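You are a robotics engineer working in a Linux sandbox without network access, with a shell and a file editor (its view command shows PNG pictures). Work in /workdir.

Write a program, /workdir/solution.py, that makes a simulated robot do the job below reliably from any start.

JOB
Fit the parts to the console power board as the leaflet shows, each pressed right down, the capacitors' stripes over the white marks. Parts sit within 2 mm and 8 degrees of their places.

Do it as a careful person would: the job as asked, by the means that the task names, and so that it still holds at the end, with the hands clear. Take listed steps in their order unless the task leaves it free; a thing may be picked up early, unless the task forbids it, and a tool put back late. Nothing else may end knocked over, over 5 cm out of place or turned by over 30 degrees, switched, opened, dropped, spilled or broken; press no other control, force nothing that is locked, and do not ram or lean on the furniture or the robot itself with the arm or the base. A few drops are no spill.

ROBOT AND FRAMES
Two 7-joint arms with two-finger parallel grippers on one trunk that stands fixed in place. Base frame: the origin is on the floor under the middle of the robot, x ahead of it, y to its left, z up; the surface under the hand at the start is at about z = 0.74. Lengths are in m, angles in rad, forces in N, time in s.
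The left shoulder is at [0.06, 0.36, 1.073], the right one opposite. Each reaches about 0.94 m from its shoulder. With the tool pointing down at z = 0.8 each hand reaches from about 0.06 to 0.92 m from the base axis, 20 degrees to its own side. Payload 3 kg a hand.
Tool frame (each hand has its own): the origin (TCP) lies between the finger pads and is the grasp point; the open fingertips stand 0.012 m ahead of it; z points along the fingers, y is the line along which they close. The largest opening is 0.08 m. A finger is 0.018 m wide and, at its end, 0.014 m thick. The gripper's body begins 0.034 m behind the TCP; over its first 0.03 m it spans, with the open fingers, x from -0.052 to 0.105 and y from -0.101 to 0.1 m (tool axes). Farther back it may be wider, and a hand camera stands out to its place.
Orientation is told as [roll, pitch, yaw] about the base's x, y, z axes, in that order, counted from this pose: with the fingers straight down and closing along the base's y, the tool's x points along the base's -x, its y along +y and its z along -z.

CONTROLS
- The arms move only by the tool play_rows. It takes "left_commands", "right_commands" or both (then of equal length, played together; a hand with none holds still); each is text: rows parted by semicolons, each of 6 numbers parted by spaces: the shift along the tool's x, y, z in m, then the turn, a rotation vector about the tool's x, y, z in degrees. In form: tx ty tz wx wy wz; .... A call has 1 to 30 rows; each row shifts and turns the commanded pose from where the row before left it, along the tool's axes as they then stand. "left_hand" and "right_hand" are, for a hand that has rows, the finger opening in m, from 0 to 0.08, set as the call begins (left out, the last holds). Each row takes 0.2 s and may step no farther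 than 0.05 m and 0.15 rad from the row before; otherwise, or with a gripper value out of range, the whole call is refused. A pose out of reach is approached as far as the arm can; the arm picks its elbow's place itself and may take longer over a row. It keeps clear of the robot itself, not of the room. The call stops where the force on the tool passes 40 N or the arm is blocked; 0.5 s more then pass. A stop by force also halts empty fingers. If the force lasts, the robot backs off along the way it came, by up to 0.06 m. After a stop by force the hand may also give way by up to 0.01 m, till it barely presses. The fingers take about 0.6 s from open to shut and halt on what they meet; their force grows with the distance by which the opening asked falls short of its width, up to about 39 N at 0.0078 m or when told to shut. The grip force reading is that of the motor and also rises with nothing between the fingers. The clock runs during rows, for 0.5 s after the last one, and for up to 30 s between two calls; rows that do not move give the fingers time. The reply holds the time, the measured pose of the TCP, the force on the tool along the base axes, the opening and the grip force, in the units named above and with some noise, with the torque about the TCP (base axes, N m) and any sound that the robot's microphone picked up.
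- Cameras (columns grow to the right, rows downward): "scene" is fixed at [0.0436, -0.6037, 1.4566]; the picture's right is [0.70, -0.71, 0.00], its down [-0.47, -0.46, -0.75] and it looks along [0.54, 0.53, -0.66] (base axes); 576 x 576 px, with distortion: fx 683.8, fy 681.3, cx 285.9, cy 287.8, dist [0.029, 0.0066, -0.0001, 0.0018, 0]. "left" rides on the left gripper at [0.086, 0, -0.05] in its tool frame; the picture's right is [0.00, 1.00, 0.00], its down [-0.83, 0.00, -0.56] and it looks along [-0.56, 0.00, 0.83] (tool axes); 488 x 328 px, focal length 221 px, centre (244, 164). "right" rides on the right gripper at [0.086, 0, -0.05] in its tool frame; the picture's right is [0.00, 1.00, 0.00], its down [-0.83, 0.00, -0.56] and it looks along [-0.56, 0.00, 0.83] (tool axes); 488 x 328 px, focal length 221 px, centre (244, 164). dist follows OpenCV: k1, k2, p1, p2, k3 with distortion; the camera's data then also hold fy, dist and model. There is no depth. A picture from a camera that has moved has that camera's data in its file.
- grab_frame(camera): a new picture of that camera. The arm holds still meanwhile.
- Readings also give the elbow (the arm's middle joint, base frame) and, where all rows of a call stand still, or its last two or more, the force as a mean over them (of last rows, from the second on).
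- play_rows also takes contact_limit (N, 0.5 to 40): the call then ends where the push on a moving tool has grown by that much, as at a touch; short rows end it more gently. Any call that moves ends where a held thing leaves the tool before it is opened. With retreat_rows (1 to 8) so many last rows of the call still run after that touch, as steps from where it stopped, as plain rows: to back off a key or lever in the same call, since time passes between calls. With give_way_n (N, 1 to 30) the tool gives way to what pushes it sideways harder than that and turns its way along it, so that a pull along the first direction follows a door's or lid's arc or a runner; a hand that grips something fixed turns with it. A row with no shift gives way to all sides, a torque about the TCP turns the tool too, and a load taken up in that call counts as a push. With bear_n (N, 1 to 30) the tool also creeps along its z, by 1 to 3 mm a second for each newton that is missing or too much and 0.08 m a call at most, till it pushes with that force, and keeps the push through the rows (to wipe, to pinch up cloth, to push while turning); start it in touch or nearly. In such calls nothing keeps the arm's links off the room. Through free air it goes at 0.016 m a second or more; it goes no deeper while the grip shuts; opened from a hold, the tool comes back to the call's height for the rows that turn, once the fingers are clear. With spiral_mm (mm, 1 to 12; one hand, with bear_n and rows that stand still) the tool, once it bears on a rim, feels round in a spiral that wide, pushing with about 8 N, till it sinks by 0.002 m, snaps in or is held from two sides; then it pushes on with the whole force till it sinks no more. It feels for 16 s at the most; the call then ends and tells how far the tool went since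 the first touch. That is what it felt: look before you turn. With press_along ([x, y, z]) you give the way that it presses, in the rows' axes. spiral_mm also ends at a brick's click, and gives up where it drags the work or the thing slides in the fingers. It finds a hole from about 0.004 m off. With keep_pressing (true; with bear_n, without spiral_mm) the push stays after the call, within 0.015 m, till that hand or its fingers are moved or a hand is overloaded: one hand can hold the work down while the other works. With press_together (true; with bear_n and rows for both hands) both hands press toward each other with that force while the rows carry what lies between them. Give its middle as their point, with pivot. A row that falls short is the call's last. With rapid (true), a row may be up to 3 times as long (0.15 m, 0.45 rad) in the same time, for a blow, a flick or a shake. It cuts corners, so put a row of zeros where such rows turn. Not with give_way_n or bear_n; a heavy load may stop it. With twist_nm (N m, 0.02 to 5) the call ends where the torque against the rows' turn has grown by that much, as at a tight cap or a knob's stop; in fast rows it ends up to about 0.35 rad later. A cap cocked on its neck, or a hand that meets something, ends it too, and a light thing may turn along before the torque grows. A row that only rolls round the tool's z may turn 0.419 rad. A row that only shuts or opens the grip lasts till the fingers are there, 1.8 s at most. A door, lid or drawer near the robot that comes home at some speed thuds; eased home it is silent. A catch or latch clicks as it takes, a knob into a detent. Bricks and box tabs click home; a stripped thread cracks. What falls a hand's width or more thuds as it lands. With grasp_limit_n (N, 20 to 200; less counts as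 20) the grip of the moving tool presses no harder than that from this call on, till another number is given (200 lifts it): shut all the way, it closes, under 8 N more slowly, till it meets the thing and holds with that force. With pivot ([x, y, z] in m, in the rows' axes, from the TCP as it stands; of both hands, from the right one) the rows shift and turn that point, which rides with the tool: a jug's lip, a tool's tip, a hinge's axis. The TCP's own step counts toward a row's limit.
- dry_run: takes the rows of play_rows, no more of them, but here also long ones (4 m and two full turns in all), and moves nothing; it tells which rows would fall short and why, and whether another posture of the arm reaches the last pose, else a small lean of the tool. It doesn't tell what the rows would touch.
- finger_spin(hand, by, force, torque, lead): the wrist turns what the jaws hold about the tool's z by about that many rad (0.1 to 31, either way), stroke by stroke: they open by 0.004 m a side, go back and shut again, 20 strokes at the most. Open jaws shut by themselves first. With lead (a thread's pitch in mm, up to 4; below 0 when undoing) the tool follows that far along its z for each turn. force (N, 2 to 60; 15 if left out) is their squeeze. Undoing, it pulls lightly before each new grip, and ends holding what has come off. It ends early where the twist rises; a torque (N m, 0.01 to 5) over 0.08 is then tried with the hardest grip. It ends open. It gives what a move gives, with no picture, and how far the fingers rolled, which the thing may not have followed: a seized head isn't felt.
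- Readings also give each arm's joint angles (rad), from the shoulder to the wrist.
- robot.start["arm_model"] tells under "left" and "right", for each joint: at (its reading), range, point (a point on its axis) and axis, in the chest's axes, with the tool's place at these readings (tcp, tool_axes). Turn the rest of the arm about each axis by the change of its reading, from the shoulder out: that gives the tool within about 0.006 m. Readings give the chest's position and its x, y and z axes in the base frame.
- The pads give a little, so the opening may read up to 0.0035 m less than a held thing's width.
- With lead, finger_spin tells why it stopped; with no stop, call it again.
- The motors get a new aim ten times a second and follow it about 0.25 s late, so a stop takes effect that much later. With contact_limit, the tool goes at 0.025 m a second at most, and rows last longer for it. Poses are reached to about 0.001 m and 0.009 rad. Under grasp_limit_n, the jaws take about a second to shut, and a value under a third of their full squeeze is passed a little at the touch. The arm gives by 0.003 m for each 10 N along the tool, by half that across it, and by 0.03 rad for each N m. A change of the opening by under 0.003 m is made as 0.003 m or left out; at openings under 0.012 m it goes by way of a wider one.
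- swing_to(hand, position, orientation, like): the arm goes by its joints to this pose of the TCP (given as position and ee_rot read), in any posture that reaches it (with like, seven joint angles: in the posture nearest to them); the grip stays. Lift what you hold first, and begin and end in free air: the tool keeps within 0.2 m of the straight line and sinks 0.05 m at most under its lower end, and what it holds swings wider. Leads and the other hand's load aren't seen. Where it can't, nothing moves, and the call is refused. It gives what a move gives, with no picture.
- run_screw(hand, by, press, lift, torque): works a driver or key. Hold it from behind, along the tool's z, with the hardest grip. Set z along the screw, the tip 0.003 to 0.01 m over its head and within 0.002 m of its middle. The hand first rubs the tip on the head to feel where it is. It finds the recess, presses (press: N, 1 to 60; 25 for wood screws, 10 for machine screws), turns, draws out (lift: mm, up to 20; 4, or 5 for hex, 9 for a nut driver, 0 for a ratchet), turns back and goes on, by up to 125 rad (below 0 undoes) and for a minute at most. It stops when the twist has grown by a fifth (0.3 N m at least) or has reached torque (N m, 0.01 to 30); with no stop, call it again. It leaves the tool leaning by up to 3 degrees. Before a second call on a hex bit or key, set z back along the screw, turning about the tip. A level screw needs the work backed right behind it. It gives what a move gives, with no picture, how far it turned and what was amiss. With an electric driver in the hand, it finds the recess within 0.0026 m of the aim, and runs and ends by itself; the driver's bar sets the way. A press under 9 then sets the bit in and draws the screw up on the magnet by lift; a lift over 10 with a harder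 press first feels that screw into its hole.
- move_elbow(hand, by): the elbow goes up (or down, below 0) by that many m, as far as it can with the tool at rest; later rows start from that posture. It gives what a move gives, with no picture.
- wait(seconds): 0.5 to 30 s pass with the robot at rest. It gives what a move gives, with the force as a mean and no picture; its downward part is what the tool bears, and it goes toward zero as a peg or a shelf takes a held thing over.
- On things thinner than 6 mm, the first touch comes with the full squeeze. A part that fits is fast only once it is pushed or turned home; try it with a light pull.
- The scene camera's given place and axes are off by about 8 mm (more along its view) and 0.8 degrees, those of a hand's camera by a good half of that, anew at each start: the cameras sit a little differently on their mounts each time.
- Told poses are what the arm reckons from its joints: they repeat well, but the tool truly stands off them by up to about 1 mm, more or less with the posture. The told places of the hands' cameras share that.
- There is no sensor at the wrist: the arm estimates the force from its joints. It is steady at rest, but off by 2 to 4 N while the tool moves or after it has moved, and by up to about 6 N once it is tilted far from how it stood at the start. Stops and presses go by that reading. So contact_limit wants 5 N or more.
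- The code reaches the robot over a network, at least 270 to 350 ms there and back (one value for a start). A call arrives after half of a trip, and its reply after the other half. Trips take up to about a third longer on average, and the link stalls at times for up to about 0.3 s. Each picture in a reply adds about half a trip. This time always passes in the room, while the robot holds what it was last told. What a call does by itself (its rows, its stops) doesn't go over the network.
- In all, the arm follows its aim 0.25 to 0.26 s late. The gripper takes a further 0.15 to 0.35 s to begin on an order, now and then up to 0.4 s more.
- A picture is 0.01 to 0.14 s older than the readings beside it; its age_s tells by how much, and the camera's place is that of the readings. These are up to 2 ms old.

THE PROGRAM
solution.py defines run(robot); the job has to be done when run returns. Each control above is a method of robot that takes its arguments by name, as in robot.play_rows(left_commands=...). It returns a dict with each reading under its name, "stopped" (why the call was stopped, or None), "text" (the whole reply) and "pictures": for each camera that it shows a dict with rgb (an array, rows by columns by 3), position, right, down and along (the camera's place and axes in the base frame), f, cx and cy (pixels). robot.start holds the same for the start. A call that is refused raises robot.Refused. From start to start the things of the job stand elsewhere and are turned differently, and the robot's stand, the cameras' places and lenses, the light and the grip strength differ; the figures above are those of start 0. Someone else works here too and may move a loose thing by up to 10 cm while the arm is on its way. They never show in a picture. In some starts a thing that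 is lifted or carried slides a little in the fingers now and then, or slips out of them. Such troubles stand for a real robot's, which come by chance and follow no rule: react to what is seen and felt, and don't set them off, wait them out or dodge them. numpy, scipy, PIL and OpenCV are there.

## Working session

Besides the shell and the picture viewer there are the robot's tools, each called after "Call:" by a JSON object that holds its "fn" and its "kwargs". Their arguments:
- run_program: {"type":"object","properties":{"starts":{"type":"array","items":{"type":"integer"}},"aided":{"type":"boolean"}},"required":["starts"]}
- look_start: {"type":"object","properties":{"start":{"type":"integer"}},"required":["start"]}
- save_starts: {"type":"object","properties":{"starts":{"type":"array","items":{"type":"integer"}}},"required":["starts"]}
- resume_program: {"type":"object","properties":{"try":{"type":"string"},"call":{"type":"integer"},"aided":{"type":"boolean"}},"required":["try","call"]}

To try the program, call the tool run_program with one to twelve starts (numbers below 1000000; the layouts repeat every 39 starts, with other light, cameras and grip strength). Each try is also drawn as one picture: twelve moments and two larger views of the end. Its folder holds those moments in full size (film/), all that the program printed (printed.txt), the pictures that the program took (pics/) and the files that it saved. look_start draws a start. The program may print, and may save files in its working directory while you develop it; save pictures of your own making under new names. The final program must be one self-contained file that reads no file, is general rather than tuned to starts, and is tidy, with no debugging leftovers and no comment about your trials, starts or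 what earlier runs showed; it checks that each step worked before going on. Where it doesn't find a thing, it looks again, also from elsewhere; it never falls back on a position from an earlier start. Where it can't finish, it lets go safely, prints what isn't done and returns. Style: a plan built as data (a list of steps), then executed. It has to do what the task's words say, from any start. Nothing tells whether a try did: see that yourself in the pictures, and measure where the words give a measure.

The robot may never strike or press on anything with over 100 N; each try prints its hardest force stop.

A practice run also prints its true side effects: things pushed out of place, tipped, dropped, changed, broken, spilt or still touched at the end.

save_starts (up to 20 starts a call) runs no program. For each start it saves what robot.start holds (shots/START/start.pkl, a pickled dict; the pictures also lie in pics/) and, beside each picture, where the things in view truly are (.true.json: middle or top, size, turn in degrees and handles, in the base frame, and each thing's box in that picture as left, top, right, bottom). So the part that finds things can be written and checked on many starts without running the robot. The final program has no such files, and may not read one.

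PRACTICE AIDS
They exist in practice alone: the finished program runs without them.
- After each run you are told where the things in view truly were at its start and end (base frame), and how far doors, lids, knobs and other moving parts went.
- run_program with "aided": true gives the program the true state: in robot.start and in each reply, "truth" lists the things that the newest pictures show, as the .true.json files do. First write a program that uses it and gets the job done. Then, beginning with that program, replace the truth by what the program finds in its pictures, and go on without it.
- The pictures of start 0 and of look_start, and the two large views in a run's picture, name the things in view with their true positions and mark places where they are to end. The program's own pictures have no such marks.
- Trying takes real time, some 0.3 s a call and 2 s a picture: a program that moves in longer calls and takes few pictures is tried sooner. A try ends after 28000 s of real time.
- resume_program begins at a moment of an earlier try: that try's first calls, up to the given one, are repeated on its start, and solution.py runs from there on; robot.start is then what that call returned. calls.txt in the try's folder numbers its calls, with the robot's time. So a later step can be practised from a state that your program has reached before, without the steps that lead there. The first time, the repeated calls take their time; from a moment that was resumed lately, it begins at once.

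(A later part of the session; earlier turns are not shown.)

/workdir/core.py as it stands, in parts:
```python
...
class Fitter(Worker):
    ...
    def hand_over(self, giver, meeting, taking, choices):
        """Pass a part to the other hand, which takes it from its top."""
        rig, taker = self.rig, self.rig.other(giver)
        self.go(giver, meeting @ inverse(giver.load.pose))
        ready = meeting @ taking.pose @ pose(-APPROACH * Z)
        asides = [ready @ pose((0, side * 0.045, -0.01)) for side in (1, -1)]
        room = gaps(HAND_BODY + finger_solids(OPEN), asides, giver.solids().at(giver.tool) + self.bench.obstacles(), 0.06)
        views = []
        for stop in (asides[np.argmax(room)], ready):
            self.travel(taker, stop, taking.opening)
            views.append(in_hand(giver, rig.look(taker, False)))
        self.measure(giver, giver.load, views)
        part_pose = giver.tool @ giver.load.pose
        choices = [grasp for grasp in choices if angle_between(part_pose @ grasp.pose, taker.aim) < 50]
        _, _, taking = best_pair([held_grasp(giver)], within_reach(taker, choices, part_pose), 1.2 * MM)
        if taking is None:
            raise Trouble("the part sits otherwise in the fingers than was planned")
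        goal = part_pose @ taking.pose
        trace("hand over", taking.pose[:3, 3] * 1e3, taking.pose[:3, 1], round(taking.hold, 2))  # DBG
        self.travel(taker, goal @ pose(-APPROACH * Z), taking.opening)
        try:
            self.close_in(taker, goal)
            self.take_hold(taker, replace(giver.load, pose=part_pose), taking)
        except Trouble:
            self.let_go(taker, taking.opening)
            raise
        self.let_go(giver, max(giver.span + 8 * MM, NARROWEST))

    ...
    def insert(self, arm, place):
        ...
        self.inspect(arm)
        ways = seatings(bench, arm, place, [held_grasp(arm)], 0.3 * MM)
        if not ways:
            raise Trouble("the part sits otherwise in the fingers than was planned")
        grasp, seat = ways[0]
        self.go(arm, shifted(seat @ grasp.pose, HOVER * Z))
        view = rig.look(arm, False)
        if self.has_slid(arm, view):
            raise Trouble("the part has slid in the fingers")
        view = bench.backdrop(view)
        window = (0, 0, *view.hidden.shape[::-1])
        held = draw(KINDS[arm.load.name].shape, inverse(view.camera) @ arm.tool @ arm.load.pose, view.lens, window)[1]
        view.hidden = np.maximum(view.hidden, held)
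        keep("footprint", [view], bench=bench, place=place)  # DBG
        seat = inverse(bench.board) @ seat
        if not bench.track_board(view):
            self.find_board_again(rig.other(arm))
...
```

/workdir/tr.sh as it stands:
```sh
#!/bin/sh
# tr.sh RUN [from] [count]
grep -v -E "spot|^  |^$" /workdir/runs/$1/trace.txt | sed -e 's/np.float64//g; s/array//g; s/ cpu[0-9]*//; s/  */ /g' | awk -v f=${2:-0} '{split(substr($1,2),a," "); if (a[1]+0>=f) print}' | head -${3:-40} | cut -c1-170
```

Call:
{"fn": "run_program", "kwargs": {"starts": [2,3,5,9], "aided": true}}

```text
start 2: the program ran to its end; ended at 2503 s after 1327 calls; force stops 0; side effects: power large1 on the floor; picture: runs/014_start2/film.png
truly, at the start (base frame, m): mains connector middle [0.408, -0.075, 0.757], turned 119.0 degrees; disc varistor middle [0.465, 0.13, 0.763], turned -90.0 degrees; film capacitor middle [0.605, -0.31, 0.763], turned 0.0 degrees; copper choke middle [0.55, 0.261, 0.75], turned -86.0 degrees; bridge rectifier middle [0.465, -0.25, 0.763], turned 90.0 degrees; large capacitor middle [0.491, 0.218, 0.759], turned 21.0 degrees; large capacitor middle [0.444, -0.325, 0.759], turned 15.0 degrees; transistor heat sink middle [0.414, 0.135, 0.756], turned 66.0 degrees; transformer middle [0.416, -0.179, 0.765], turned 109.0 degrees; small capacitor middle [0.625, 0.151, 0.756], turned 52.0 degrees; small capacitor middle [0.642, -0.267, 0.756], turned -14.0 degrees; small capacitor middle [0.354, 0.104, 0.748], turned 177.0 degrees; output connector middle [0.423, -0.235, 0.755], turned 100.0 degrees; console power board middle [0.565, -0.09, 0.757], turned -90.0 degrees; green job tray middle [0.525, -0.09, 0.767], turned -90.0 degrees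; leaflet middle [0.78, -0.09, 0.873], turned -90.0 degrees
truly, at the end (base frame, m): mains connector middle [0.532, 0.006, 0.771], turned -90.0 degrees; disc varistor middle [0.414, 0.009, 0.751], turned 1.0 degrees; film capacitor middle [0.413, 0.056, 0.753], turned -92.0 degrees; copper choke middle [0.603, -0.046, 0.775], turned -90.0 degrees; bridge rectifier middle [0.567, -0.046, 0.773], turned -90.0 degrees; large capacitor middle [0.529, -0.02, 0.783], turned -109.0 degrees; transistor heat sink middle [0.413, 0.114, 0.756], turned 90.0 degrees; transformer middle [0.561, -0.116, 0.777], turned -90.0 degrees; small capacitor middle [0.625, 0.151, 0.756], turned 52.0 degrees; small capacitor middle [0.534, -0.158, 0.775], turned -90.0 degrees; small capacitor middle [0.437, 0.037, 0.756], turned 121.0 degrees; output connector middle [0.568, -0.19, 0.77], turned -90.0 degrees; white parts box inner wall middle [0.472, -0.799, 0.741], turned to 0.0 degrees (shut 90.0, open 0.0); console power board middle [0.565, -0.09, 0.757], turned -90.0 degrees; door lever middle [0.922, 0.612, 1.021], turned to -0.0 degrees (shut 0.0, open 40.0)
truly, parts that move: door lever turns from 0 (shut) to 40 (open) degrees: -0 at the start, -0 to -0 on the way, -0 at the end; white parts box inner wall turns from 90 (shut) to 0 (open) degrees: 0 at the start, 0 to 0 on the way, 0 at the end
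the film capacitor did not go into C1
the disc varistor did not go into RV1
the small capacitor did not go into C5
the small capacitor did not go into C4
the transistor heat sink did not go into Q1
the large capacitor did not go into C2
the large capacitor did not go into C3

start 3: the program ran to its end; ended at 2777 s after 1413 calls; force stops 0; side effects: none; picture: runs/014_start3/film.png
truly, at the start (base frame, m): mains connector middle [0.508, 0.228, 0.757], turned 56.0 degrees; disc varistor middle [0.415, 0.13, 0.763], turned -90.0 degrees; film capacitor middle [0.622, -0.342, 0.753], turned 162.0 degrees; copper choke middle [0.443, 0.073, 0.758], turned -172.0 degrees; bridge rectifier middle [0.415, -0.25, 0.763], turned 90.0 degrees; large capacitor middle [0.449, 0.119, 0.759], turned -2.0 degrees; large capacitor middle [0.475, -0.387, 0.759], turned -70.0 degrees; transistor heat sink middle [0.374, 0.186, 0.756], turned -126.0 degrees; transformer middle [0.363, -0.177, 0.765], turned 107.0 degrees; small capacitor middle [0.584, 0.123, 0.756], turned -12.0 degrees; small capacitor middle [0.58, -0.294, 0.756], turned 27.0 degrees; small capacitor middle [0.417, 0.019, 0.756], turned -100.0 degrees; output connector middle [0.529, -0.365, 0.755], turned 108.0 degrees; console power board middle [0.515, -0.09, 0.757], turned -90.0 degrees; green job tray middle [0.475, -0.09, 0.767], turned -90.0 degrees; leaflet middle [0.73, -0.09, 0.873], turned -90.0 degrees
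truly, at the end (base frame, m): mains connector middle [0.48, 0.007, 0.771], turned -90.0 degrees; disc varistor middle [0.565, -0.228, 0.751], turned 72.0 degrees; film capacitor middle [0.362, -0.091, 0.753], turned 90.0 degrees; copper choke middle [0.552, -0.045, 0.775], turned -90.0 degrees; bridge rectifier middle [0.516, -0.046, 0.772], turned -90.0 degrees; large capacitor middle [0.48, -0.035, 0.781], turned -90.0 degrees; large capacitor middle [0.48, -0.074, 0.781], turned -90.0 degrees; transistor heat sink middle [0.558, -0.101, 0.779], turned -90.0 degrees; transformer middle [0.51, -0.115, 0.777], turned -90.0 degrees; small capacitor middle [0.581, 0.127, 0.756], turned 152.0 degrees; small capacitor middle [0.482, -0.157, 0.775], turned -90.0 degrees; small capacitor middle [0.432, -0.118, 0.756], turned -158.0 degrees; output connector middle [0.365, 0.078, 0.754], turned 89.0 degrees; door lever middle [0.872, 0.612, 1.021], turned to -0.0 degrees (shut 0.0, open 40.0); console power board middle [0.514, -0.089, 0.757], turned -90.0 degrees; white parts box inner wall middle [0.422, -0.8, 0.741], turned to 0.0 degrees (shut 90.0, open 0.0)
truly, parts that move: door lever turns from 0 (shut) to 40 (open) degrees: -0 at the start, -0 to -0 on the way, -0 at the end; white parts box inner wall turns from 90 (shut) to 0 (open) degrees: 0 at the start, 0 to 0 on the way, 0 at the end
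the output connector did not go into J2
the film capacitor did not go into C1
the disc varistor did not go into RV1
the small capacitor did not go into C5
the small capacitor did not go into C4

start 5: the program ran to its end; ended at 130 s after 103 calls; force stops 0; side effects: none; picture: runs/014_start5/film.png
truly, at the start (base frame, m): mains connector middle [0.276, 0.241, 0.757], turned 163.0 degrees; disc varistor middle [0.365, 0.23, 0.763], turned -90.0 degrees; film capacitor middle [0.543, -0.227, 0.753], turned 88.0 degrees; copper choke middle [0.537, 0.298, 0.758], turned -98.0 degrees; bridge rectifier middle [0.365, -0.15, 0.763], turned 90.0 degrees; large capacitor middle [0.426, 0.296, 0.759], turned -91.0 degrees; large capacitor middle [0.386, -0.307, 0.759], turned 131.0 degrees; transistor heat sink middle [0.314, 0.164, 0.756], turned 102.0 degrees; transformer middle [0.326, -0.174, 0.765], turned 166.0 degrees; small capacitor middle [0.556, 0.212, 0.756], turned -62.0 degrees; small capacitor middle [0.512, -0.181, 0.756], turned -151.0 degrees; small capacitor middle [0.325, 0.118, 0.756], turned -95.0 degrees; output connector middle [0.523, -0.297, 0.755], turned -81.0 degrees; leaflet middle [0.682, 0.019, 0.873], turned -89.0 degrees; console power board middle [0.465, 0.01, 0.757], turned -90.0 degrees; green job tray middle [0.425, 0.01, 0.767], turned -90.0 degrees
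truly, at the end (base frame, m): mains connector middle [0.276, 0.241, 0.757], turned 163.0 degrees; disc varistor middle [0.365, 0.23, 0.763], turned -90.0 degrees; film capacitor middle [0.543, -0.227, 0.753], turned 88.0 degrees; copper choke middle [0.537, 0.298, 0.758], turned -98.0 degrees; bridge rectifier middle [0.365, -0.15, 0.763], turned 90.0 degrees; large capacitor middle [0.426, 0.296, 0.759], turned -91.0 degrees; large capacitor middle [0.386, -0.307, 0.759], turned 131.0 degrees; transistor heat sink middle [0.314, 0.164, 0.756], turned 102.0 degrees; transformer middle [0.326, -0.174, 0.765], turned 166.0 degrees; small capacitor middle [0.556, 0.212, 0.756], turned -62.0 degrees; small capacitor middle [0.512, -0.181, 0.756], turned -151.0 degrees; small capacitor middle [0.325, 0.118, 0.756], turned -95.0 degrees; output connector middle [0.523, -0.297, 0.755], turned -81.0 degrees; console power board middle [0.465, 0.01, 0.757], turned -90.0 degrees; green job tray middle [0.425, 0.01, 0.767], turned -90.0 degrees; leaflet middle [0.682, 0.019, 0.873], turned -89.0 degrees
the right camera did not make out the board
c/smooth.dispatch.cpp:618: error: (-215:Assertion failed) !_src.empty() in function 'GaussianBlur'

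start 9: the program ran to its end; ended at 3467 s after 1742 calls; force stops 0; side effects: power small0 on the floor; picture: runs/014_start9/film.png
truly, at the start (base frame, m): mains connector middle [0.536, 0.362, 0.749], turned -177.0 degrees; disc varistor middle [0.365, 0.23, 0.763], turned -90.0 degrees; film capacitor middle [0.535, -0.223, 0.756], turned 25.0 degrees; copper choke middle [0.328, 0.247, 0.758], turned -127.0 degrees; bridge rectifier middle [0.365, -0.15, 0.763], turned 90.0 degrees; large capacitor middle [0.402, 0.227, 0.759], turned -29.0 degrees; large capacitor middle [0.435, -0.21, 0.771], turned 0.0 degrees; transistor heat sink middle [0.295, 0.032, 0.756], turned 159.0 degrees; transformer middle [0.341, -0.057, 0.765], turned -109.0 degrees; small capacitor middle [0.497, 0.33, 0.756], turned 159.0 degrees; small capacitor middle [0.551, -0.151, 0.756], turned 82.0 degrees; small capacitor middle [0.38, 0.198, 0.756], turned -105.0 degrees; output connector middle [0.282, 0.104, 0.755], turned 84.0 degrees; console power board middle [0.465, 0.01, 0.757], turned -90.0 degrees; green job tray middle [0.425, 0.01, 0.767], turned -90.0 degrees; leaflet middle [0.684, 0.02, 0.873], turned -90.0 degrees
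truly, at the end (base frame, m): mains connector middle [0.409, 0.157, 0.777], turned -89.0 degrees; disc varistor middle [0.29, 0.149, 0.758], turned -142.0 degrees; film capacitor middle [0.274, -0.053, 0.767], turned 48.0 degrees; copper choke middle [0.325, -0.216, 0.776], turned -90.0 degrees; bridge rectifier middle [0.347, -0.094, 0.778], turned 49.0 degrees; large capacitor middle [0.392, 0.282, 0.762], turned 152.0 degrees; large capacitor middle [0.436, -0.178, 0.782], turned 77.0 degrees; transistor heat sink middle [0.31, 0.07, 0.766], turned -44.0 degrees; transformer middle [0.309, -0.032, 0.778], turned -93.0 degrees; small capacitor middle [0.256, 0.654, 0.016], turned 100.0 degrees; small capacitor middle [0.381, 0.253, 0.76], turned -110.0 degrees; output connector middle [0.447, -0.038, 0.782], turned -89.0 degrees; white parts box inner wall middle [0.372, -0.7, 0.741], turned to 0.0 degrees (shut 90.0, open 0.0); white parts box left front ear middle [0.481, -0.748, 0.741], turned to -0.0 degrees (shut 90.0, open 0.0); white parts box wall top middle [0.372, -0.725, 0.741], turned to -0.0 degrees (shut 90.0, open 0.0); white parts box front wall middle [0.372, -0.751, 0.741], turned to -0.0 degrees (shut 90.0, open 0.0)
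truly, parts that move: white parts box inner wall turns from 90 (shut) to 0 (open) degrees: 0 at the start, 0 to 0 on the way, 0 at the end; white parts box wall top turns from 90 (shut) to 0 (open) degrees: -0 at the start, -0 to -0 on the way, -0 at the end; white parts box left front ear turns from 90 (shut) to 0 (open) degrees: -0 at the start, -0 to -0 on the way, -0 at the end; white parts box front wall turns from 90 (shut) to 0 (open) degrees: -0 at the start, -0 to -0 on the way, -0 at the end
the film capacitor did not go into C1
the disc varistor did not go into RV1
the bridge rectifier did not go into D1
the copper choke did not go into L1
the transformer did not go into T1
the small capacitor did not go into C5
the small capacitor did not go into C4
the small capacitor did not go into C6
the transistor heat sink did not go into Q1
the large capacitor did not go into C2
the large capacitor did not go into C3
```

```bash
cd /workdir; head -24 mon.log | cut -c1-80; for r in 2 3 9; do echo == $r; grep -E "TROUBLE|FITTED|GAVE" runs/014_start$r/trace.txt | sed -e 's/ cpu[0-9]*//' | awk '{ $2=""; print}' | cut -c1-70 | tr '\n' '|' | sed -e 's/TROUBLE //g; s/the part has slid in the fingers/SLID/g; s/the part sits otherwise in the fingers than was planned/OTHERWISE/g'| cut -c1-2500; echo; done
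```

```text
== 2
[117  SLID|[139  FITTED J2|[205  FITTED J1|[229  OTHERWISE|[258  OTHERWISE|[291  OTHERWISE|[314  GAVE UP the film capacitor did not go into C1|[330  the part has moved|[360  SLID|[373  SLID|[386  SLID|[399  SLID|[412  SLID|[425  SLID|[438  SLID|[438  GAVE UP the disc varistor did not go into RV1|[492  FITTED D1|[552  FITTED L1|[591  FITTED T1|[647  SLID|[660  SLID|[673  SLID|[686  SLID|[699  SLID|[712  SLID|[725  SLID|[738  SLID|[738  GAVE UP the small capacitor did not go into C5|[751  SLID|[764  SLID|[777  SLID|[790  SLID|[803  SLID|[816  SLID|[829  SLID|[836  the part slipped out of the left hand|[869  GAVE UP the small capacitor did not go into C4|[901  SLID|[914  SLID|[927  SLID|[950  FITTED C6|[972  OTHERWISE|[1005  OTHERWISE|[1039  OTHERWISE|[1062  GAVE UP the transistor heat sink did not go into Q1|[1101  the part slipped out of the right hand|[1167  the left arm fell short of its goal|[1178  OTHERWISE|[1178  GAVE UP the large capacitor did not go into C2|[1193  SLID|[1206  SLID|[1227  the pins did not find their holes|[1240  SLID|[1253  SLID|[1273  the pins did not find their holes|[1286  SLID|[1299  SLID|[1312  SLID|[1325  SLID|[1325  GAVE UP the large capacitor did not go into C3|

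== 3
[110  OTHERWISE|[155  the part has moved|[164  the part has moved|[173  the part has moved|[182  the part has moved|[182  GAVE UP the output connector did not go into J2|[188  the part is not where it was|[249  FITTED J1|[271  OTHERWISE|[304  OTHERWISE|[343  OTHERWISE|[368  GAVE UP the film capacitor did not go into C1|[405  the part slipped out of the left hand|[457  the disc varistor cannot be got at|[463  the disc varistor cannot be got at|[469  the disc varistor cannot be got at|[475  the disc varistor cannot be got at|[481  the disc varistor cannot be got at|[481  GAVE UP the disc varistor did not go into RV1|[554  FITTED D1|[613  FITTED L1|[651  SLID|[672  SLID|[701  FITTED T1|[748  the part slipped out of the right hand|[767  the fingers did not meet the part|[784  the fingers did not meet the part|[800  the fingers did not meet the part|[821  the fingers did not meet the part|[838  the right arm fell short of its goal|[845  the part is not where it was|[862  GAVE UP the small capacitor did not go into C5|[917  the pins did not find their holes|[938  the pins did not find their holes|[957  the pins did not find their holes|[986  the pins did not find their holes|[999  SLID|[1012  SLID|[1025  SLID|[1038  SLID|[1038  GAVE UP the small capacitor did not go into C4|[1051  SLID|[1064  SLID|[1077  SLID|[1090  SLID|[1103  SLID|[1116  SLID|[1129  SLID|[1150  FITTED C6|[1206  FITTED Q1|[1221  the part slipped out of the right hand|[1274  OTHERWISE|[1285  OTHERWISE|[1309  FITTED C2|[1372  OTHERWISE|[1383  OTHERWISE|[1410  FITTED C3|

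== 9
[130  FITTED J2|[181  the part slipped out of the right hand|[255  FITTED J1|[307  OTHERWISE|[326  the part is not where it was|[354  OTHERWISE|[383  GAVE UP the film capacitor did not go into C1|[421  SLID|[434  the left arm fell short of its goal|[452  the left arm fell short of its goal|[470  the left arm fell short of its goal|[488  the left arm fell short of its goal|[506  the left arm fell short of its goal|[524  the left arm fell short of its goal|[542  the left arm fell short of its goal|[542  GAVE UP the disc varistor did not go into RV1|[571  the part slipped out of the left hand|[599  the fingers did not meet the part|[602  the part is not where it was|[608  the part is not where it was|[614  the part is not where it was|[620  the part is not where it was|[632  GAVE UP the bridge rectifier did not go into D1|[641  the part is not where it was|[669  the fingers met something on their way|[723  the pins did not find their holes|[742  the pins did not find their holes|[760  the pins did not find their holes|[779  the pins did not find their holes|[798  the pins did not find their holes|[798  GAVE UP the copper choke did not go into L1|[810  the part is not where it was|[1058  GAVE UP the transformer did not go into T1|[1066  the part is not where it was|[1072  the part is not where it was|[1079  the part is not where it was|[1088  the part has moved|[1094  the part is not where it was|[1100  the part is not where it was|[1106  the part is not where it was|[1112  the part is not where it was|[1118  the part is not where it was|[1124  the part is not where it was|[1124  GAVE UP the small capacitor did not go into C5|[1130  the part is not where it was|[1136  the part is not where it was|[1142  the part is not where it was|[1148  the part is not where it was|[1155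  the part is not where it was|[1161  the part is not where it was|[1168  the part is not where it was|[1174  the part is not where it was|[1181  the part is not where it was|[1199  GAVE UP the small capacitor did not go into C4|[1207  the part is not where it was|[1213  the part is not where it was|[1219  the part is not where it was|[1226  the part is not where it was|[1235  the part is not where it was|[1245  the part has moved|[1251  the part is not where it was|[1257  the part is not where it was|[1263  the part is not where it was|[1269  the part is not where it was|[1269  GAVE UP the small capacitor did not go into C6|[1276  the part is not where it was|[1524  the part is not where it 
head: cannot open 'mon.log' for reading: No such file or directory
```

```bash
cd /workdir && ./tr.sh 014_start5 0 30 | cut -c1-200; cat sk.py; cat rp.py | head -60; cat t18.py
```

```text
[69 86s] GAVE UP the right camera did not make out the board
[69 86s] search output connector None
[103 129s] Traceback (most recent call last):
cv2.error: OpenCV(4.12.0) /io/opencv/modules/imgproc/src/smooth.dispatch.cpp:618: error: (-215:Assertion failed) !_src.empty() in function 'GaussianBlur'
[103 129s] end
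# sk.py RUN TAG [calls..]: overlay kept fits
from off import *
run,tag=sys.argv[1:3]; calls=[int(a) for a in sys.argv[3:]]
ims=[]
for t,call,V,th in kept(run,[tag]):
    if calls and call not in calls: continue
    p=th.get('after',th.get('before'))
    for v in V:
        ims.append(overlay(v,[],p.middle,50,3,True)); ims.append(overlay(v,[(KINDS[p.name].shape,p.pose)],p.middle,50,3))
        cv2.putText(ims[-2],str(call),(3,14),0,0.5,(0,255,255))
sheet(ims[:16],4)
from off import *
cv2.setNumThreads(1)
def replay(run,until=None,quiet=True):
    """run the plan on a log until the first Trouble after call `until` or divergence"""
    rp=Replay(run,True); F=Fitter(rp)
    class Stop(BaseException): pass
    def tr(*a):
        if not quiet or rp.i>=(until or 0): print(rp.i,*a)
        if until and rp.i>=until and a[0]=='TROUBLE': raise Stop()
    core.trace=tr
    try:
        for skill,*args in PLAN: getattr(F,skill)(*args)
    except (Stop,KeyboardInterrupt) as e: print('stop',rp.i,e)
    return F
from off import *
log=readlog(sys.argv[1])
for c in map(int,sys.argv[2:]):
    n,a,r=log[c]
    print(c,n,{k:(v if len(str(v))<40 else str(v).count(';')+1) for k,v in a.items()})
    if 'left_position' in r:
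        for h in HANDS: print('   ',h,np.array(r[h+'_position'])*1e3,np.degrees(r[h+'_ee_rot']).round(),np.array(r[h+'_joint angles']),'elbow',np.array(r[h+'_elbow']),'F',r[h+'_contact_force'],r[h+'_opening'])
```

```bash
cd /workdir && ./tr.sh 014_start2 205 60 | grep -v -E "settle|mark" | head -44; cat t22.py t23.py
```

```text
[205 348s] board moved [-0.07 -0.03 0.07] 6
[205 348s] FITTED J1
[211 358s] upside down? 725 765 0.1 0.35
[211 358s] review film capacitor -> film capacitor [ 605.61 -309.89 765.9 ] [-0. -0.01 -1. ] 361 351 0.72
[211 358s] fetch C1 0.1 right (([-0., 0., 5.]), ([ 0., -0., 1.]), (1.0), (0.025))
[214 362s] hover [ 0.04 0.15 -0.02] 0.6 208 0.6
[218 368s] close in [ 0.47 -0.6 0.28]
[220 372s] grip 10.4 of 11.0
[229 385s] upside down? 308 403 -0.17 0.29
[229 385s] measure [179.88 -0.04 0.57] [-0.24 -0.5 -0.72] 172 0.52 0.29
[229 385s] TROUBLE the part sits otherwise in the fingers than was planned
[229 385s] set down 0.0 [ 0. -108. 16.5]
[243 411s] review film capacitor -> film capacitor [415.36 -70. 753.01] [-0. 1. -0.02] -105 461 0.78
[243 411s] fetch C1 1.4 right (([ 0. , 8.5, -2.5]), ([-0., -1., -0.]), (0.3), (0.04))
[246 416s] hover [-0.27 0.34 0.01] 0.4 427 0.76
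[248 420s] close in [-0.07 0.01 -0.43]
[249 422s] grip 25.0 of 26.0
[258 434s] upside down? 429 504 -0.07 0.29
[258 434s] measure [ 0.37 179.9 0.33] [ 0.74 1.91 -2.32] 223 0.41 0.29
[258 434s] TROUBLE the part sits otherwise in the fingers than was planned
[258 434s] set down 1.4 [ 0. -108. 5.5]
[264 447s] reply: stopped in row 5 (right hand): the force on the tool changed by as much as was asked; the commanded pose now l []
[273 467s] review film capacitor -> film capacitor [416.85 -90.89 752.79] [-0. 1. -0.02] 390 400 0.7
[273 467s] fetch C1 1.3 left (([ 0. , 11.3 , 6.13]), ([-0. , -0.98, 0.21]), (0.54), (0.04))
[278 479s] hover [ 0.89 0.81 -0.1 ] 0.5 299 0.59
[281 484s] close in [0.07 0.3 0.16]
[282 486s] grip 25.0 of 26.0
[291 502s] upside down? 436 489 -0.0 0.34
[291 502s] measure [ -0.37 179.77 -0.37] [ 1.2 -0. -1.55] 212 0.62 0.34
[291 502s] TROUBLE the part sits otherwise in the fingers than was planned
[291 502s] set down 1.4 [-145. -108. 5.5]
[297 517s] reply: stopped in row 5 (left hand): the force on the tool changed by as much as was asked; the commanded pose now li []
[306 536s] review film capacitor -> film capacitor [416.16 57.04 753.71] [ 0.05 1. -0.01] 342 354 0.62
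[306 536s] fetch C1 1.1 left (([ 0. , 11.3 , 6.13]), ([-0. , -0.98, 0.21]), (0.54), (0.04))
[309 546s] hover [ 0.55 -0.75 -0.1 ] 1.6 319 0.62
[312 551s] close in [-0.01 0.02 -0.25]
[313 553s] grip 25.2 of 26.0
[314 555s] GAVE UP the film capacitor did not go into C1
[314 555s] set down 0 [-145. -108. 5.5]
[327 578s] upside down? 227 196 -0.04 0.04
[327 578s] review disc varistor -> disc varistor [464.89 131.2 767.41] [ 0.05 -0.02 1. ] 96 115 0.57
[327 578s] fetch RV1 0.1 left (([ 0., 0., 18.]), ([ 0., 0., -1.]), (1.0), (0.02))
[330 586s] hover [-1.04 0.24 -0.02] 0.7 17 0.14
[330 586s] TROUBLE the part has moved
# rectify faces of a part from kept views: t22.py RUN TAG CALL [before]
from off import *
def faces(p,V,sc=9):
    k=KINDS[p.name]; a,b,h=np.array(k.size)*[.5,.5,1]*MM; out=[]
    F={'+x':pose((a,0,h/2),frame(X,Y)),'-x':pose((-a,0,h/2),frame(-X,-Y)),'+y':pose((0,b,h/2),frame(Y,-X)),'-y':pose((0,-b,h/2),frame(-Y,X)),'top':pose((0,0,h)),'bot':pose((0,0,0),frame(-Z,X))}
    for v in V:
        for n,T in F.items():
            W=p.pose@T; d=v.camera[:3,3]-W[:3,3]
            if d@W[:3,2]/np.linalg.norm(d)<0.45: continue
            im=v.flat(v.rgb,W,(0,0),(0.016,0.016),MM/sc)[::-1]; im=(255*(im/255.)**0.6).astype(np.uint8)[...,::-1].copy()
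            for t in range(-15,16,5):
                c=int((16+t)*sc); cv2.line(im,(c,0),(c,5+5*(t==0)),(0,255,255)); cv2.line(im,(0,c),(5+5*(t==0),c),(0,255,255))
            cv2.putText(im,f'{v.call} {n}',(12,24),0,0.5,(0,255,255)); out.append(im)
    return out
if __name__=='__main__':
    ims=[]
    for spec in sys.argv[1:]:
        run,tag,call,*w=spec.split(':')
        for t,c,V,th in kept(run,[tag]):
            if c==int(call): ims+=faces(th[w[0] if w else 'after'],V)
    sheet(ims[:12],4)
# when did fixed things move (aided runs); forces
from off import *
for run in sys.argv[1:]:
    last={};t=0
    for i,(n,a,r) in enumerate(readlog(run)):
        t=r.get('time',t)
        for x in r.get('truth',[]):
            if x['name'] in('leaflet','console power board','green job tray'):
                k=(x['centre'],x['yaw'])
                if last.get(x['name'],k)!=k: print(run,i,t,x['name'],k)
                last[x['name']]=k
```

```bash
cd /workdir && cat off.py | head -70; python3 sk.py 014_start2 review 211 243 273 306
```

```text
import pickle, time, sys
from core import *
import core
np.set_printoptions(precision=2,suppress=True,linewidth=170)
def mkview(c,r):
    p=r['pictures'][c]; rd=r['read']
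    R=np.column_stack([p['right'],p['down'],p['along']]); u,_,vt=np.linalg.svd(R)
    told=pose(p['position'],u@vt)
    tool=pose(rd[c+'_position'],Rotation.from_euler('xyz',rd[c+'_ee_rot']).as_matrix()@FINGERS_DOWN)
    return View(c,p['rgb'],np.array([p['f'],p['cx'],p['cy']]),told,told.copy(),tool,rd[c+'_opening'])
def load(run):
    L=pickle.load(open(f'/workdir/runs/{run}/log.pkl','rb'))
    return [(t,mkview(c,r),r) for t,c,r in L if c!='scene']
def calib(L,verbose=False):
    V=[v for t,v,r in L if t=='board']
    t0=time.time(); board,sc=search_board(V[0],0.765)
    if verbose: print('search',board[:3,3]*1e3,np.degrees(np.arctan2(board[1,0],board[0,0])),sc,time.time()-t0)
    S=[]
    for v in V:
        s=sight_board(v,board)
        if s: S.append((v,s[0],s[1]))
        if verbose: print(v.hand,s and (len(s[0]),s[2][:3,3]*1e3,np.std(v.project(apply(s[2],s[0]))[0]-s[1]).round(2)))
    if verbose: print(time.time()-t0)
    board,m=calibrate(S,board)
    for t,v,r in L: v.camera=v.told@m[v.hand]
    for h in HANDS:
        if any(v.hand==h for v in V):
            card=mat_colour([v for v in V if v.hand==h])
            for t,v,r in L:
                if v.hand==h: v.colours=balanced(v.rgb,card,True)
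    if verbose: print('board',board[:3,3]*1e3,np.degrees(to_vector(board)[3:]),{h:to_vector(x)*[1e3,1e3,1e3,57.3,57.3,57.3] for h,x in m.items()},time.time()-t0)
    return board,m,S
def overlay(v,items,centre,half=50,sc=4,plain=False):
    u=np.round(v.project(centre)[0]).astype(int); x0,y0=u[0]-half,u[1]-half
    M=np.array([[sc,0,(0.5-x0)*sc-0.5],[0,sc,(0.5-y0)*sc-0.5]],float)
    im=cv2.warpAffine(v.rgb,M,(2*half*sc,2*half*sc),flags=cv2.INTER_CUBIC)
    im=(255*(im/255.)**0.7).astype(np.uint8)[...,::-1].copy()
    if not plain:
      for shape,T in items:
        lab,_=draw(shape,inverse(v.camera)@T,v.lens,(x0,y0,2*half,2*half),sc)
        e=(lab!=np.roll(lab,1,0))|(lab!=np.roll(lab,1,1))
        im[e]=(0.35*im[e]+0.65*np.array((255,0,255))).astype(np.uint8)
    return cv2.rotate(im,cv2.ROTATE_180)
def sheet(ims,n,name='v/a.png'):
    ims=list(ims)
    while len(ims)%n: ims.append(np.zeros_like(ims[0]))
    cv2.imwrite('/workdir/'+name,np.vstack([np.hstack(ims[i:i+n]) for i in range(0,len(ims),n)]))
def readlog(run):
    out=[]
    with open(f'/workdir/runs/{run}/log.pkl','rb') as f:
        while True:
            try: out.append(pickle.load(f))
            except EOFError: return out
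def unpack(r):
    r=dict(r); r['pictures']={c:{**p,'rgb':cv2.imdecode(p['rgb'],1)} for c,p in r.get('pictures',{}).items()}
    return r
class Replay:
    class Refused(Exception): pass
    def __init__(s,run,strict=True):
        s.log=readlog(run); s.start=unpack(s.log[0][2]); s.i=0; s.strict=strict
    def __getattr__(s,name):
        def call(**a):
            s.i+=1
            if s.i>=len(s.log): raise KeyboardInterrupt('end of log')
            n,b,r=s.log[s.i]
            if n!=name or (s.strict and a!=b): raise KeyboardInterrupt(f'diverged at {s.i}: {n} {str(b)[:100]} / {name} {str(a)[:100]}')
            if 'refused' in r: raise s.Refused(r['refused'])
            return unpack(r)
        return call
def views_of(run):
```

View /workdir/v/a.png

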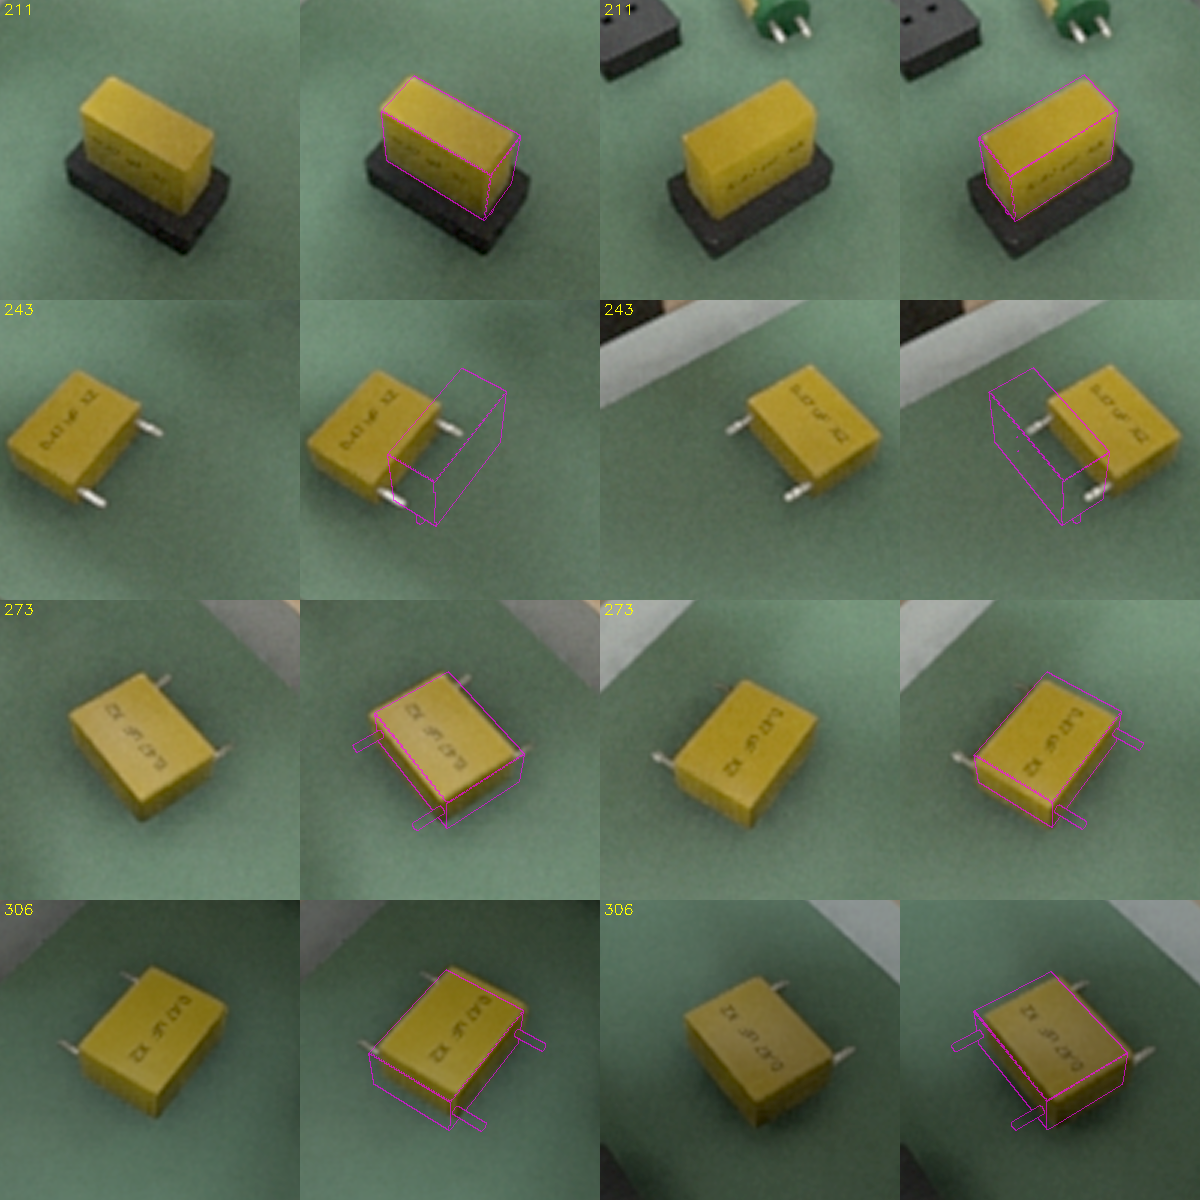

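```bash
cd /workdir && sed -i "s/p=th.get('after',th.get('before'))/p=th.get(os.environ.get('W','after'),th.get('before'))/; s/^from off import \*/from off import *\nimport os/" sk.py && W=before python3 sk.py 014_start2 measure 229 258 291; sed -n 70,140p off.py
```

```text
def views_of(run):
    out=[];last=None
    for i,(n,a,r) in enumerate(readlog(run)):
        if n=='grab_frame':
            v=mkview(a['camera'],{**unpack(r),'read':last}); v.call=i; out.append(v)
        elif 'left_position' in r: last=r
    return out
def truth_of(run):
    D={}
    for n,a,r in readlog(run):
        for t in r.get('truth',[]):
            old=[k for k in D if k[0]==t['name'] and np.linalg.norm(np.subtract(k[1],t['centre']))<0.015]
            for k in old: del D[k]
            D[t['name'],tuple(t['centre'])]=t
    return list(D.values())
import zlib
def kept(run,tags=None):
    log=readlog(run); out=[]
    with open(f'/workdir/runs/{run}/keep.pkl','rb') as f:
        while True:
            try: tag,call,slim,things=pickle.loads(zlib.decompress(pickle.load(f)))
            except EOFError: return out
            if tags and tag not in tags: continue
            V=[]
            for d in slim:
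                c,card,even=d.pop('call'),d.pop('card'),d.pop('even')
                v=View(**d); v.rgb=cv2.imdecode(log[c][2]['pictures'][v.hand]['rgb'],1); v.hidden=v.hidden.astype(np.float32)
                v.colours=balanced(v.rgb,card,even); v.call=c; v.card=card; v.truth=log[c][2].get('truth'); V.append(v)
            for k,t in things.items():
                if isinstance(t,dict) and 'name' in t: things[k]=Part(**t)
                elif isinstance(t,dict) and 'board' in t:
                    B=Bench(t['board']); vars(B).update(t); B.loose=[Part(**p) for p in t['loose']]; things[k]=B
            out.append((tag,call,V,things))
```

View /workdir/v/a.png

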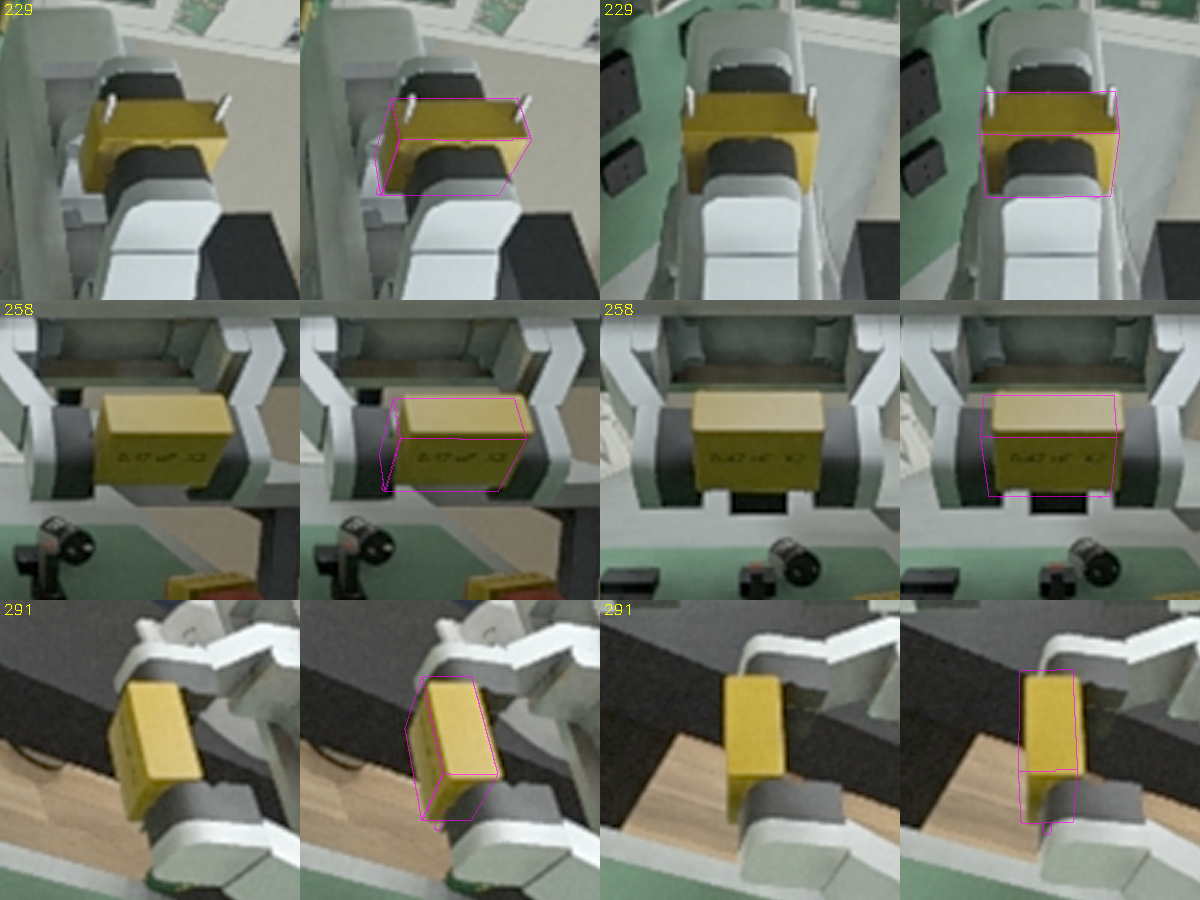

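```bash
cd /workdir && for r in 2 3 9; do echo == $r; grep -E "  slide|FITTED|GAVE" runs/014_start$r/trace.txt | sed -e 's/ cpu[0-9]*//; s/  */ /g' | awk '{ $2=""; print}' | cut -c1-80 | awk '{k=$3; if (NR>1 && n>=2 && $2=="slide") {next}; print; if ($2=="slide") n++; else n=0}' | head -34; done; python3 sk.py 014_start2 slide 117 360 373 647 660 901 1193 1206
```

```text
== 2
[117  slide 4.2 [1.7 0.53 1.18] [-0.01 -2.16 -0.05] 0.47
[130  slide 2.1 [ 0.64 -0.01 0.89] [-0.01 -2.26 -0.06] 0.43
[139  FITTED J2
[199  slide 3.3 [-1.54 1.57 0.56] [ 0.07 2.81 -0.09] 0.32
[205  FITTED J1
[314  GAVE UP the film capacitor did not go into C1
[360  slide 5.0 [-1.83 -1.89 2.77] [-0.13 -0.83 0. ] -0.01
[373  slide 4.5 [-2.17 -1.78 2.7 ] [-0.12 -0.86 0. ] 0.03
[438  GAVE UP the disc varistor did not go into RV1
[483  slide 4.0 [-2.47 1.51 0.51] [-0.01 0.59 0.03] 0.3
[492  FITTED D1
[544  slide 3.5 [ 2.28 0.17 -4.07] [-0.18 -0.79 0.02] 0.43
[552  FITTED L1
[583  slide 2.2 [-0.66 1.02 -0.18] [ 0.41 1.69 -0.02] 0.56
[591  FITTED T1
[647  slide 5.7 [-0.47 -2.12 2.46] [-0.12 0.46 -2.86] 0.28
[660  slide 5.4 [-0.7 -2.09 2.45] [-0.15 0.26 -1.99] 0.3
[738  GAVE UP the small capacitor did not go into C5
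[751  slide 5.4 [-0.99 -2.19 2.53] [-0.07 -0.18 1.97] 0.3
[764  slide 4.8 [-1.95 -1.94 3.07] [-0. 0.02 1.9 ] 0.34
[869  GAVE UP the small capacitor did not go into C4
[901  slide 4.3 [ 0.02 -1.01 1.92] [-0.05 0.68 -1.88] 0.15
[914  slide 5.3 [-0.67 -1.83 2.33] [ 0. 0.9 -3.94] 0.17
[950  FITTED C6
[1062  GAVE UP the transistor heat sink did not go into Q1
[1178  GAVE UP the large capacitor did not go into C2
[1193  slide 4.2 [ 2.87 0.92 -0.11] [-0.07 3.45 0.94] 0.41
[1206  slide 4.0 [ 2.24 1.35 -0.19] [-0.08 3.58 0.88] 0.42
[1325  GAVE UP the large capacitor did not go into C3
== 3
[182  GAVE UP the output connector did not go into J2
[240  slide 0.3 [-0.58 -0.13 0.27] [ 0.04 2.78 -0.05] 0.33
[249  FITTED J1
[368  GAVE UP the film capacitor did not go into C1
[481  GAVE UP the disc varistor did not go into RV1
[546  slide 3.1 [-1.16 1. 2.07] [0.01 0.55 0.03] 0.22
[554  FITTED D1
[604  slide 1.3 [ 1.05 -0.53 -0.53] [ 0.04 -0.31 -0.01] 0.4
[613  FITTED L1
[651  slide 5.3 [-2.57 1.83 3.34] [0.07 4.25 0.11] 0.49
[672  slide 4.7 [-2.86 1.86 3.16] [0.11 3.35 0.17] 0.5
[701  FITTED T1
[862  GAVE UP the small capacitor did not go into C5
[910  slide 3.2 [-1.38 1.07 2.07] [-0.25 -1.19 -0.45] 0.41
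[930  slide 3.9 [-1.43 1.28 2.37] [ 0.03 -0.28 0.07] 0.42
[1038  GAVE UP the small capacitor did not go into C4
[1051  slide 5.3 [-1.55 1.36 3.35] [ 0.64 1.82 -1.22] 0.49
[1064  slide 5.2 [-1.5 1.39 3.21] [ 0.49 1.88 -0.82] 0.49
[1150  FITTED C6
[1199  slide 3.1 [ 2.04 -1.18 -0.6 ] [ 0.43 -0.13 0.07] 0.45
[1206  FITTED Q1
[1300  slide 2.0 [-3.27 -0.22 1.15] [-0.45 1.24 7.69] 0.32
[1309  FITTED C2
[1402  slide 3.8 [-1.56 -1.65 0.68] [-0.19 2.1 4.61] 0.31
[1410  FITTED C3
== 9
[120  slide 3.3 [ 1.35 -0.04 0.89] [-0.02 -0.96 -0.03] 0.51
[130  FITTED J2
[246  slide 1.6 [ 2.12 0.04 -0.86] [-0.12 2.49 0.03] 0.43
[255  FITTED J1
[383  GAVE UP the film capacitor did not go into C1
[421  slide 7.2 [-2.34 -1.52 4.63] [-0.14 -1.18 0.01] 0.5
[542  GAVE UP the disc varistor did not go into RV1
[632  GAVE UP the bridge rectifier did not go into D1
[717  slide 1.1 [ 3. 0.3 -2.94] [-0.02 0.97 0.12] 0.39
[736  slide 0.4 [ 4.07 0.3 -3.31] [-0.06 -0.46 0.08] 0.43
[798  GAVE UP the copper choke did not go into L1
[1058  GAVE UP the transformer did not go into T1
[1124  GAVE UP the small capacitor did not go into C5
[1199  GAVE UP the small capacitor did not go into C4
[1269  GAVE UP the small capacitor did not go into C6
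[1524  GAVE UP the transistor heat sink did not go into Q1
[1644  GAVE UP the large capacitor did not go into C2
[1740  GAVE UP the large capacitor did not go into C3
```

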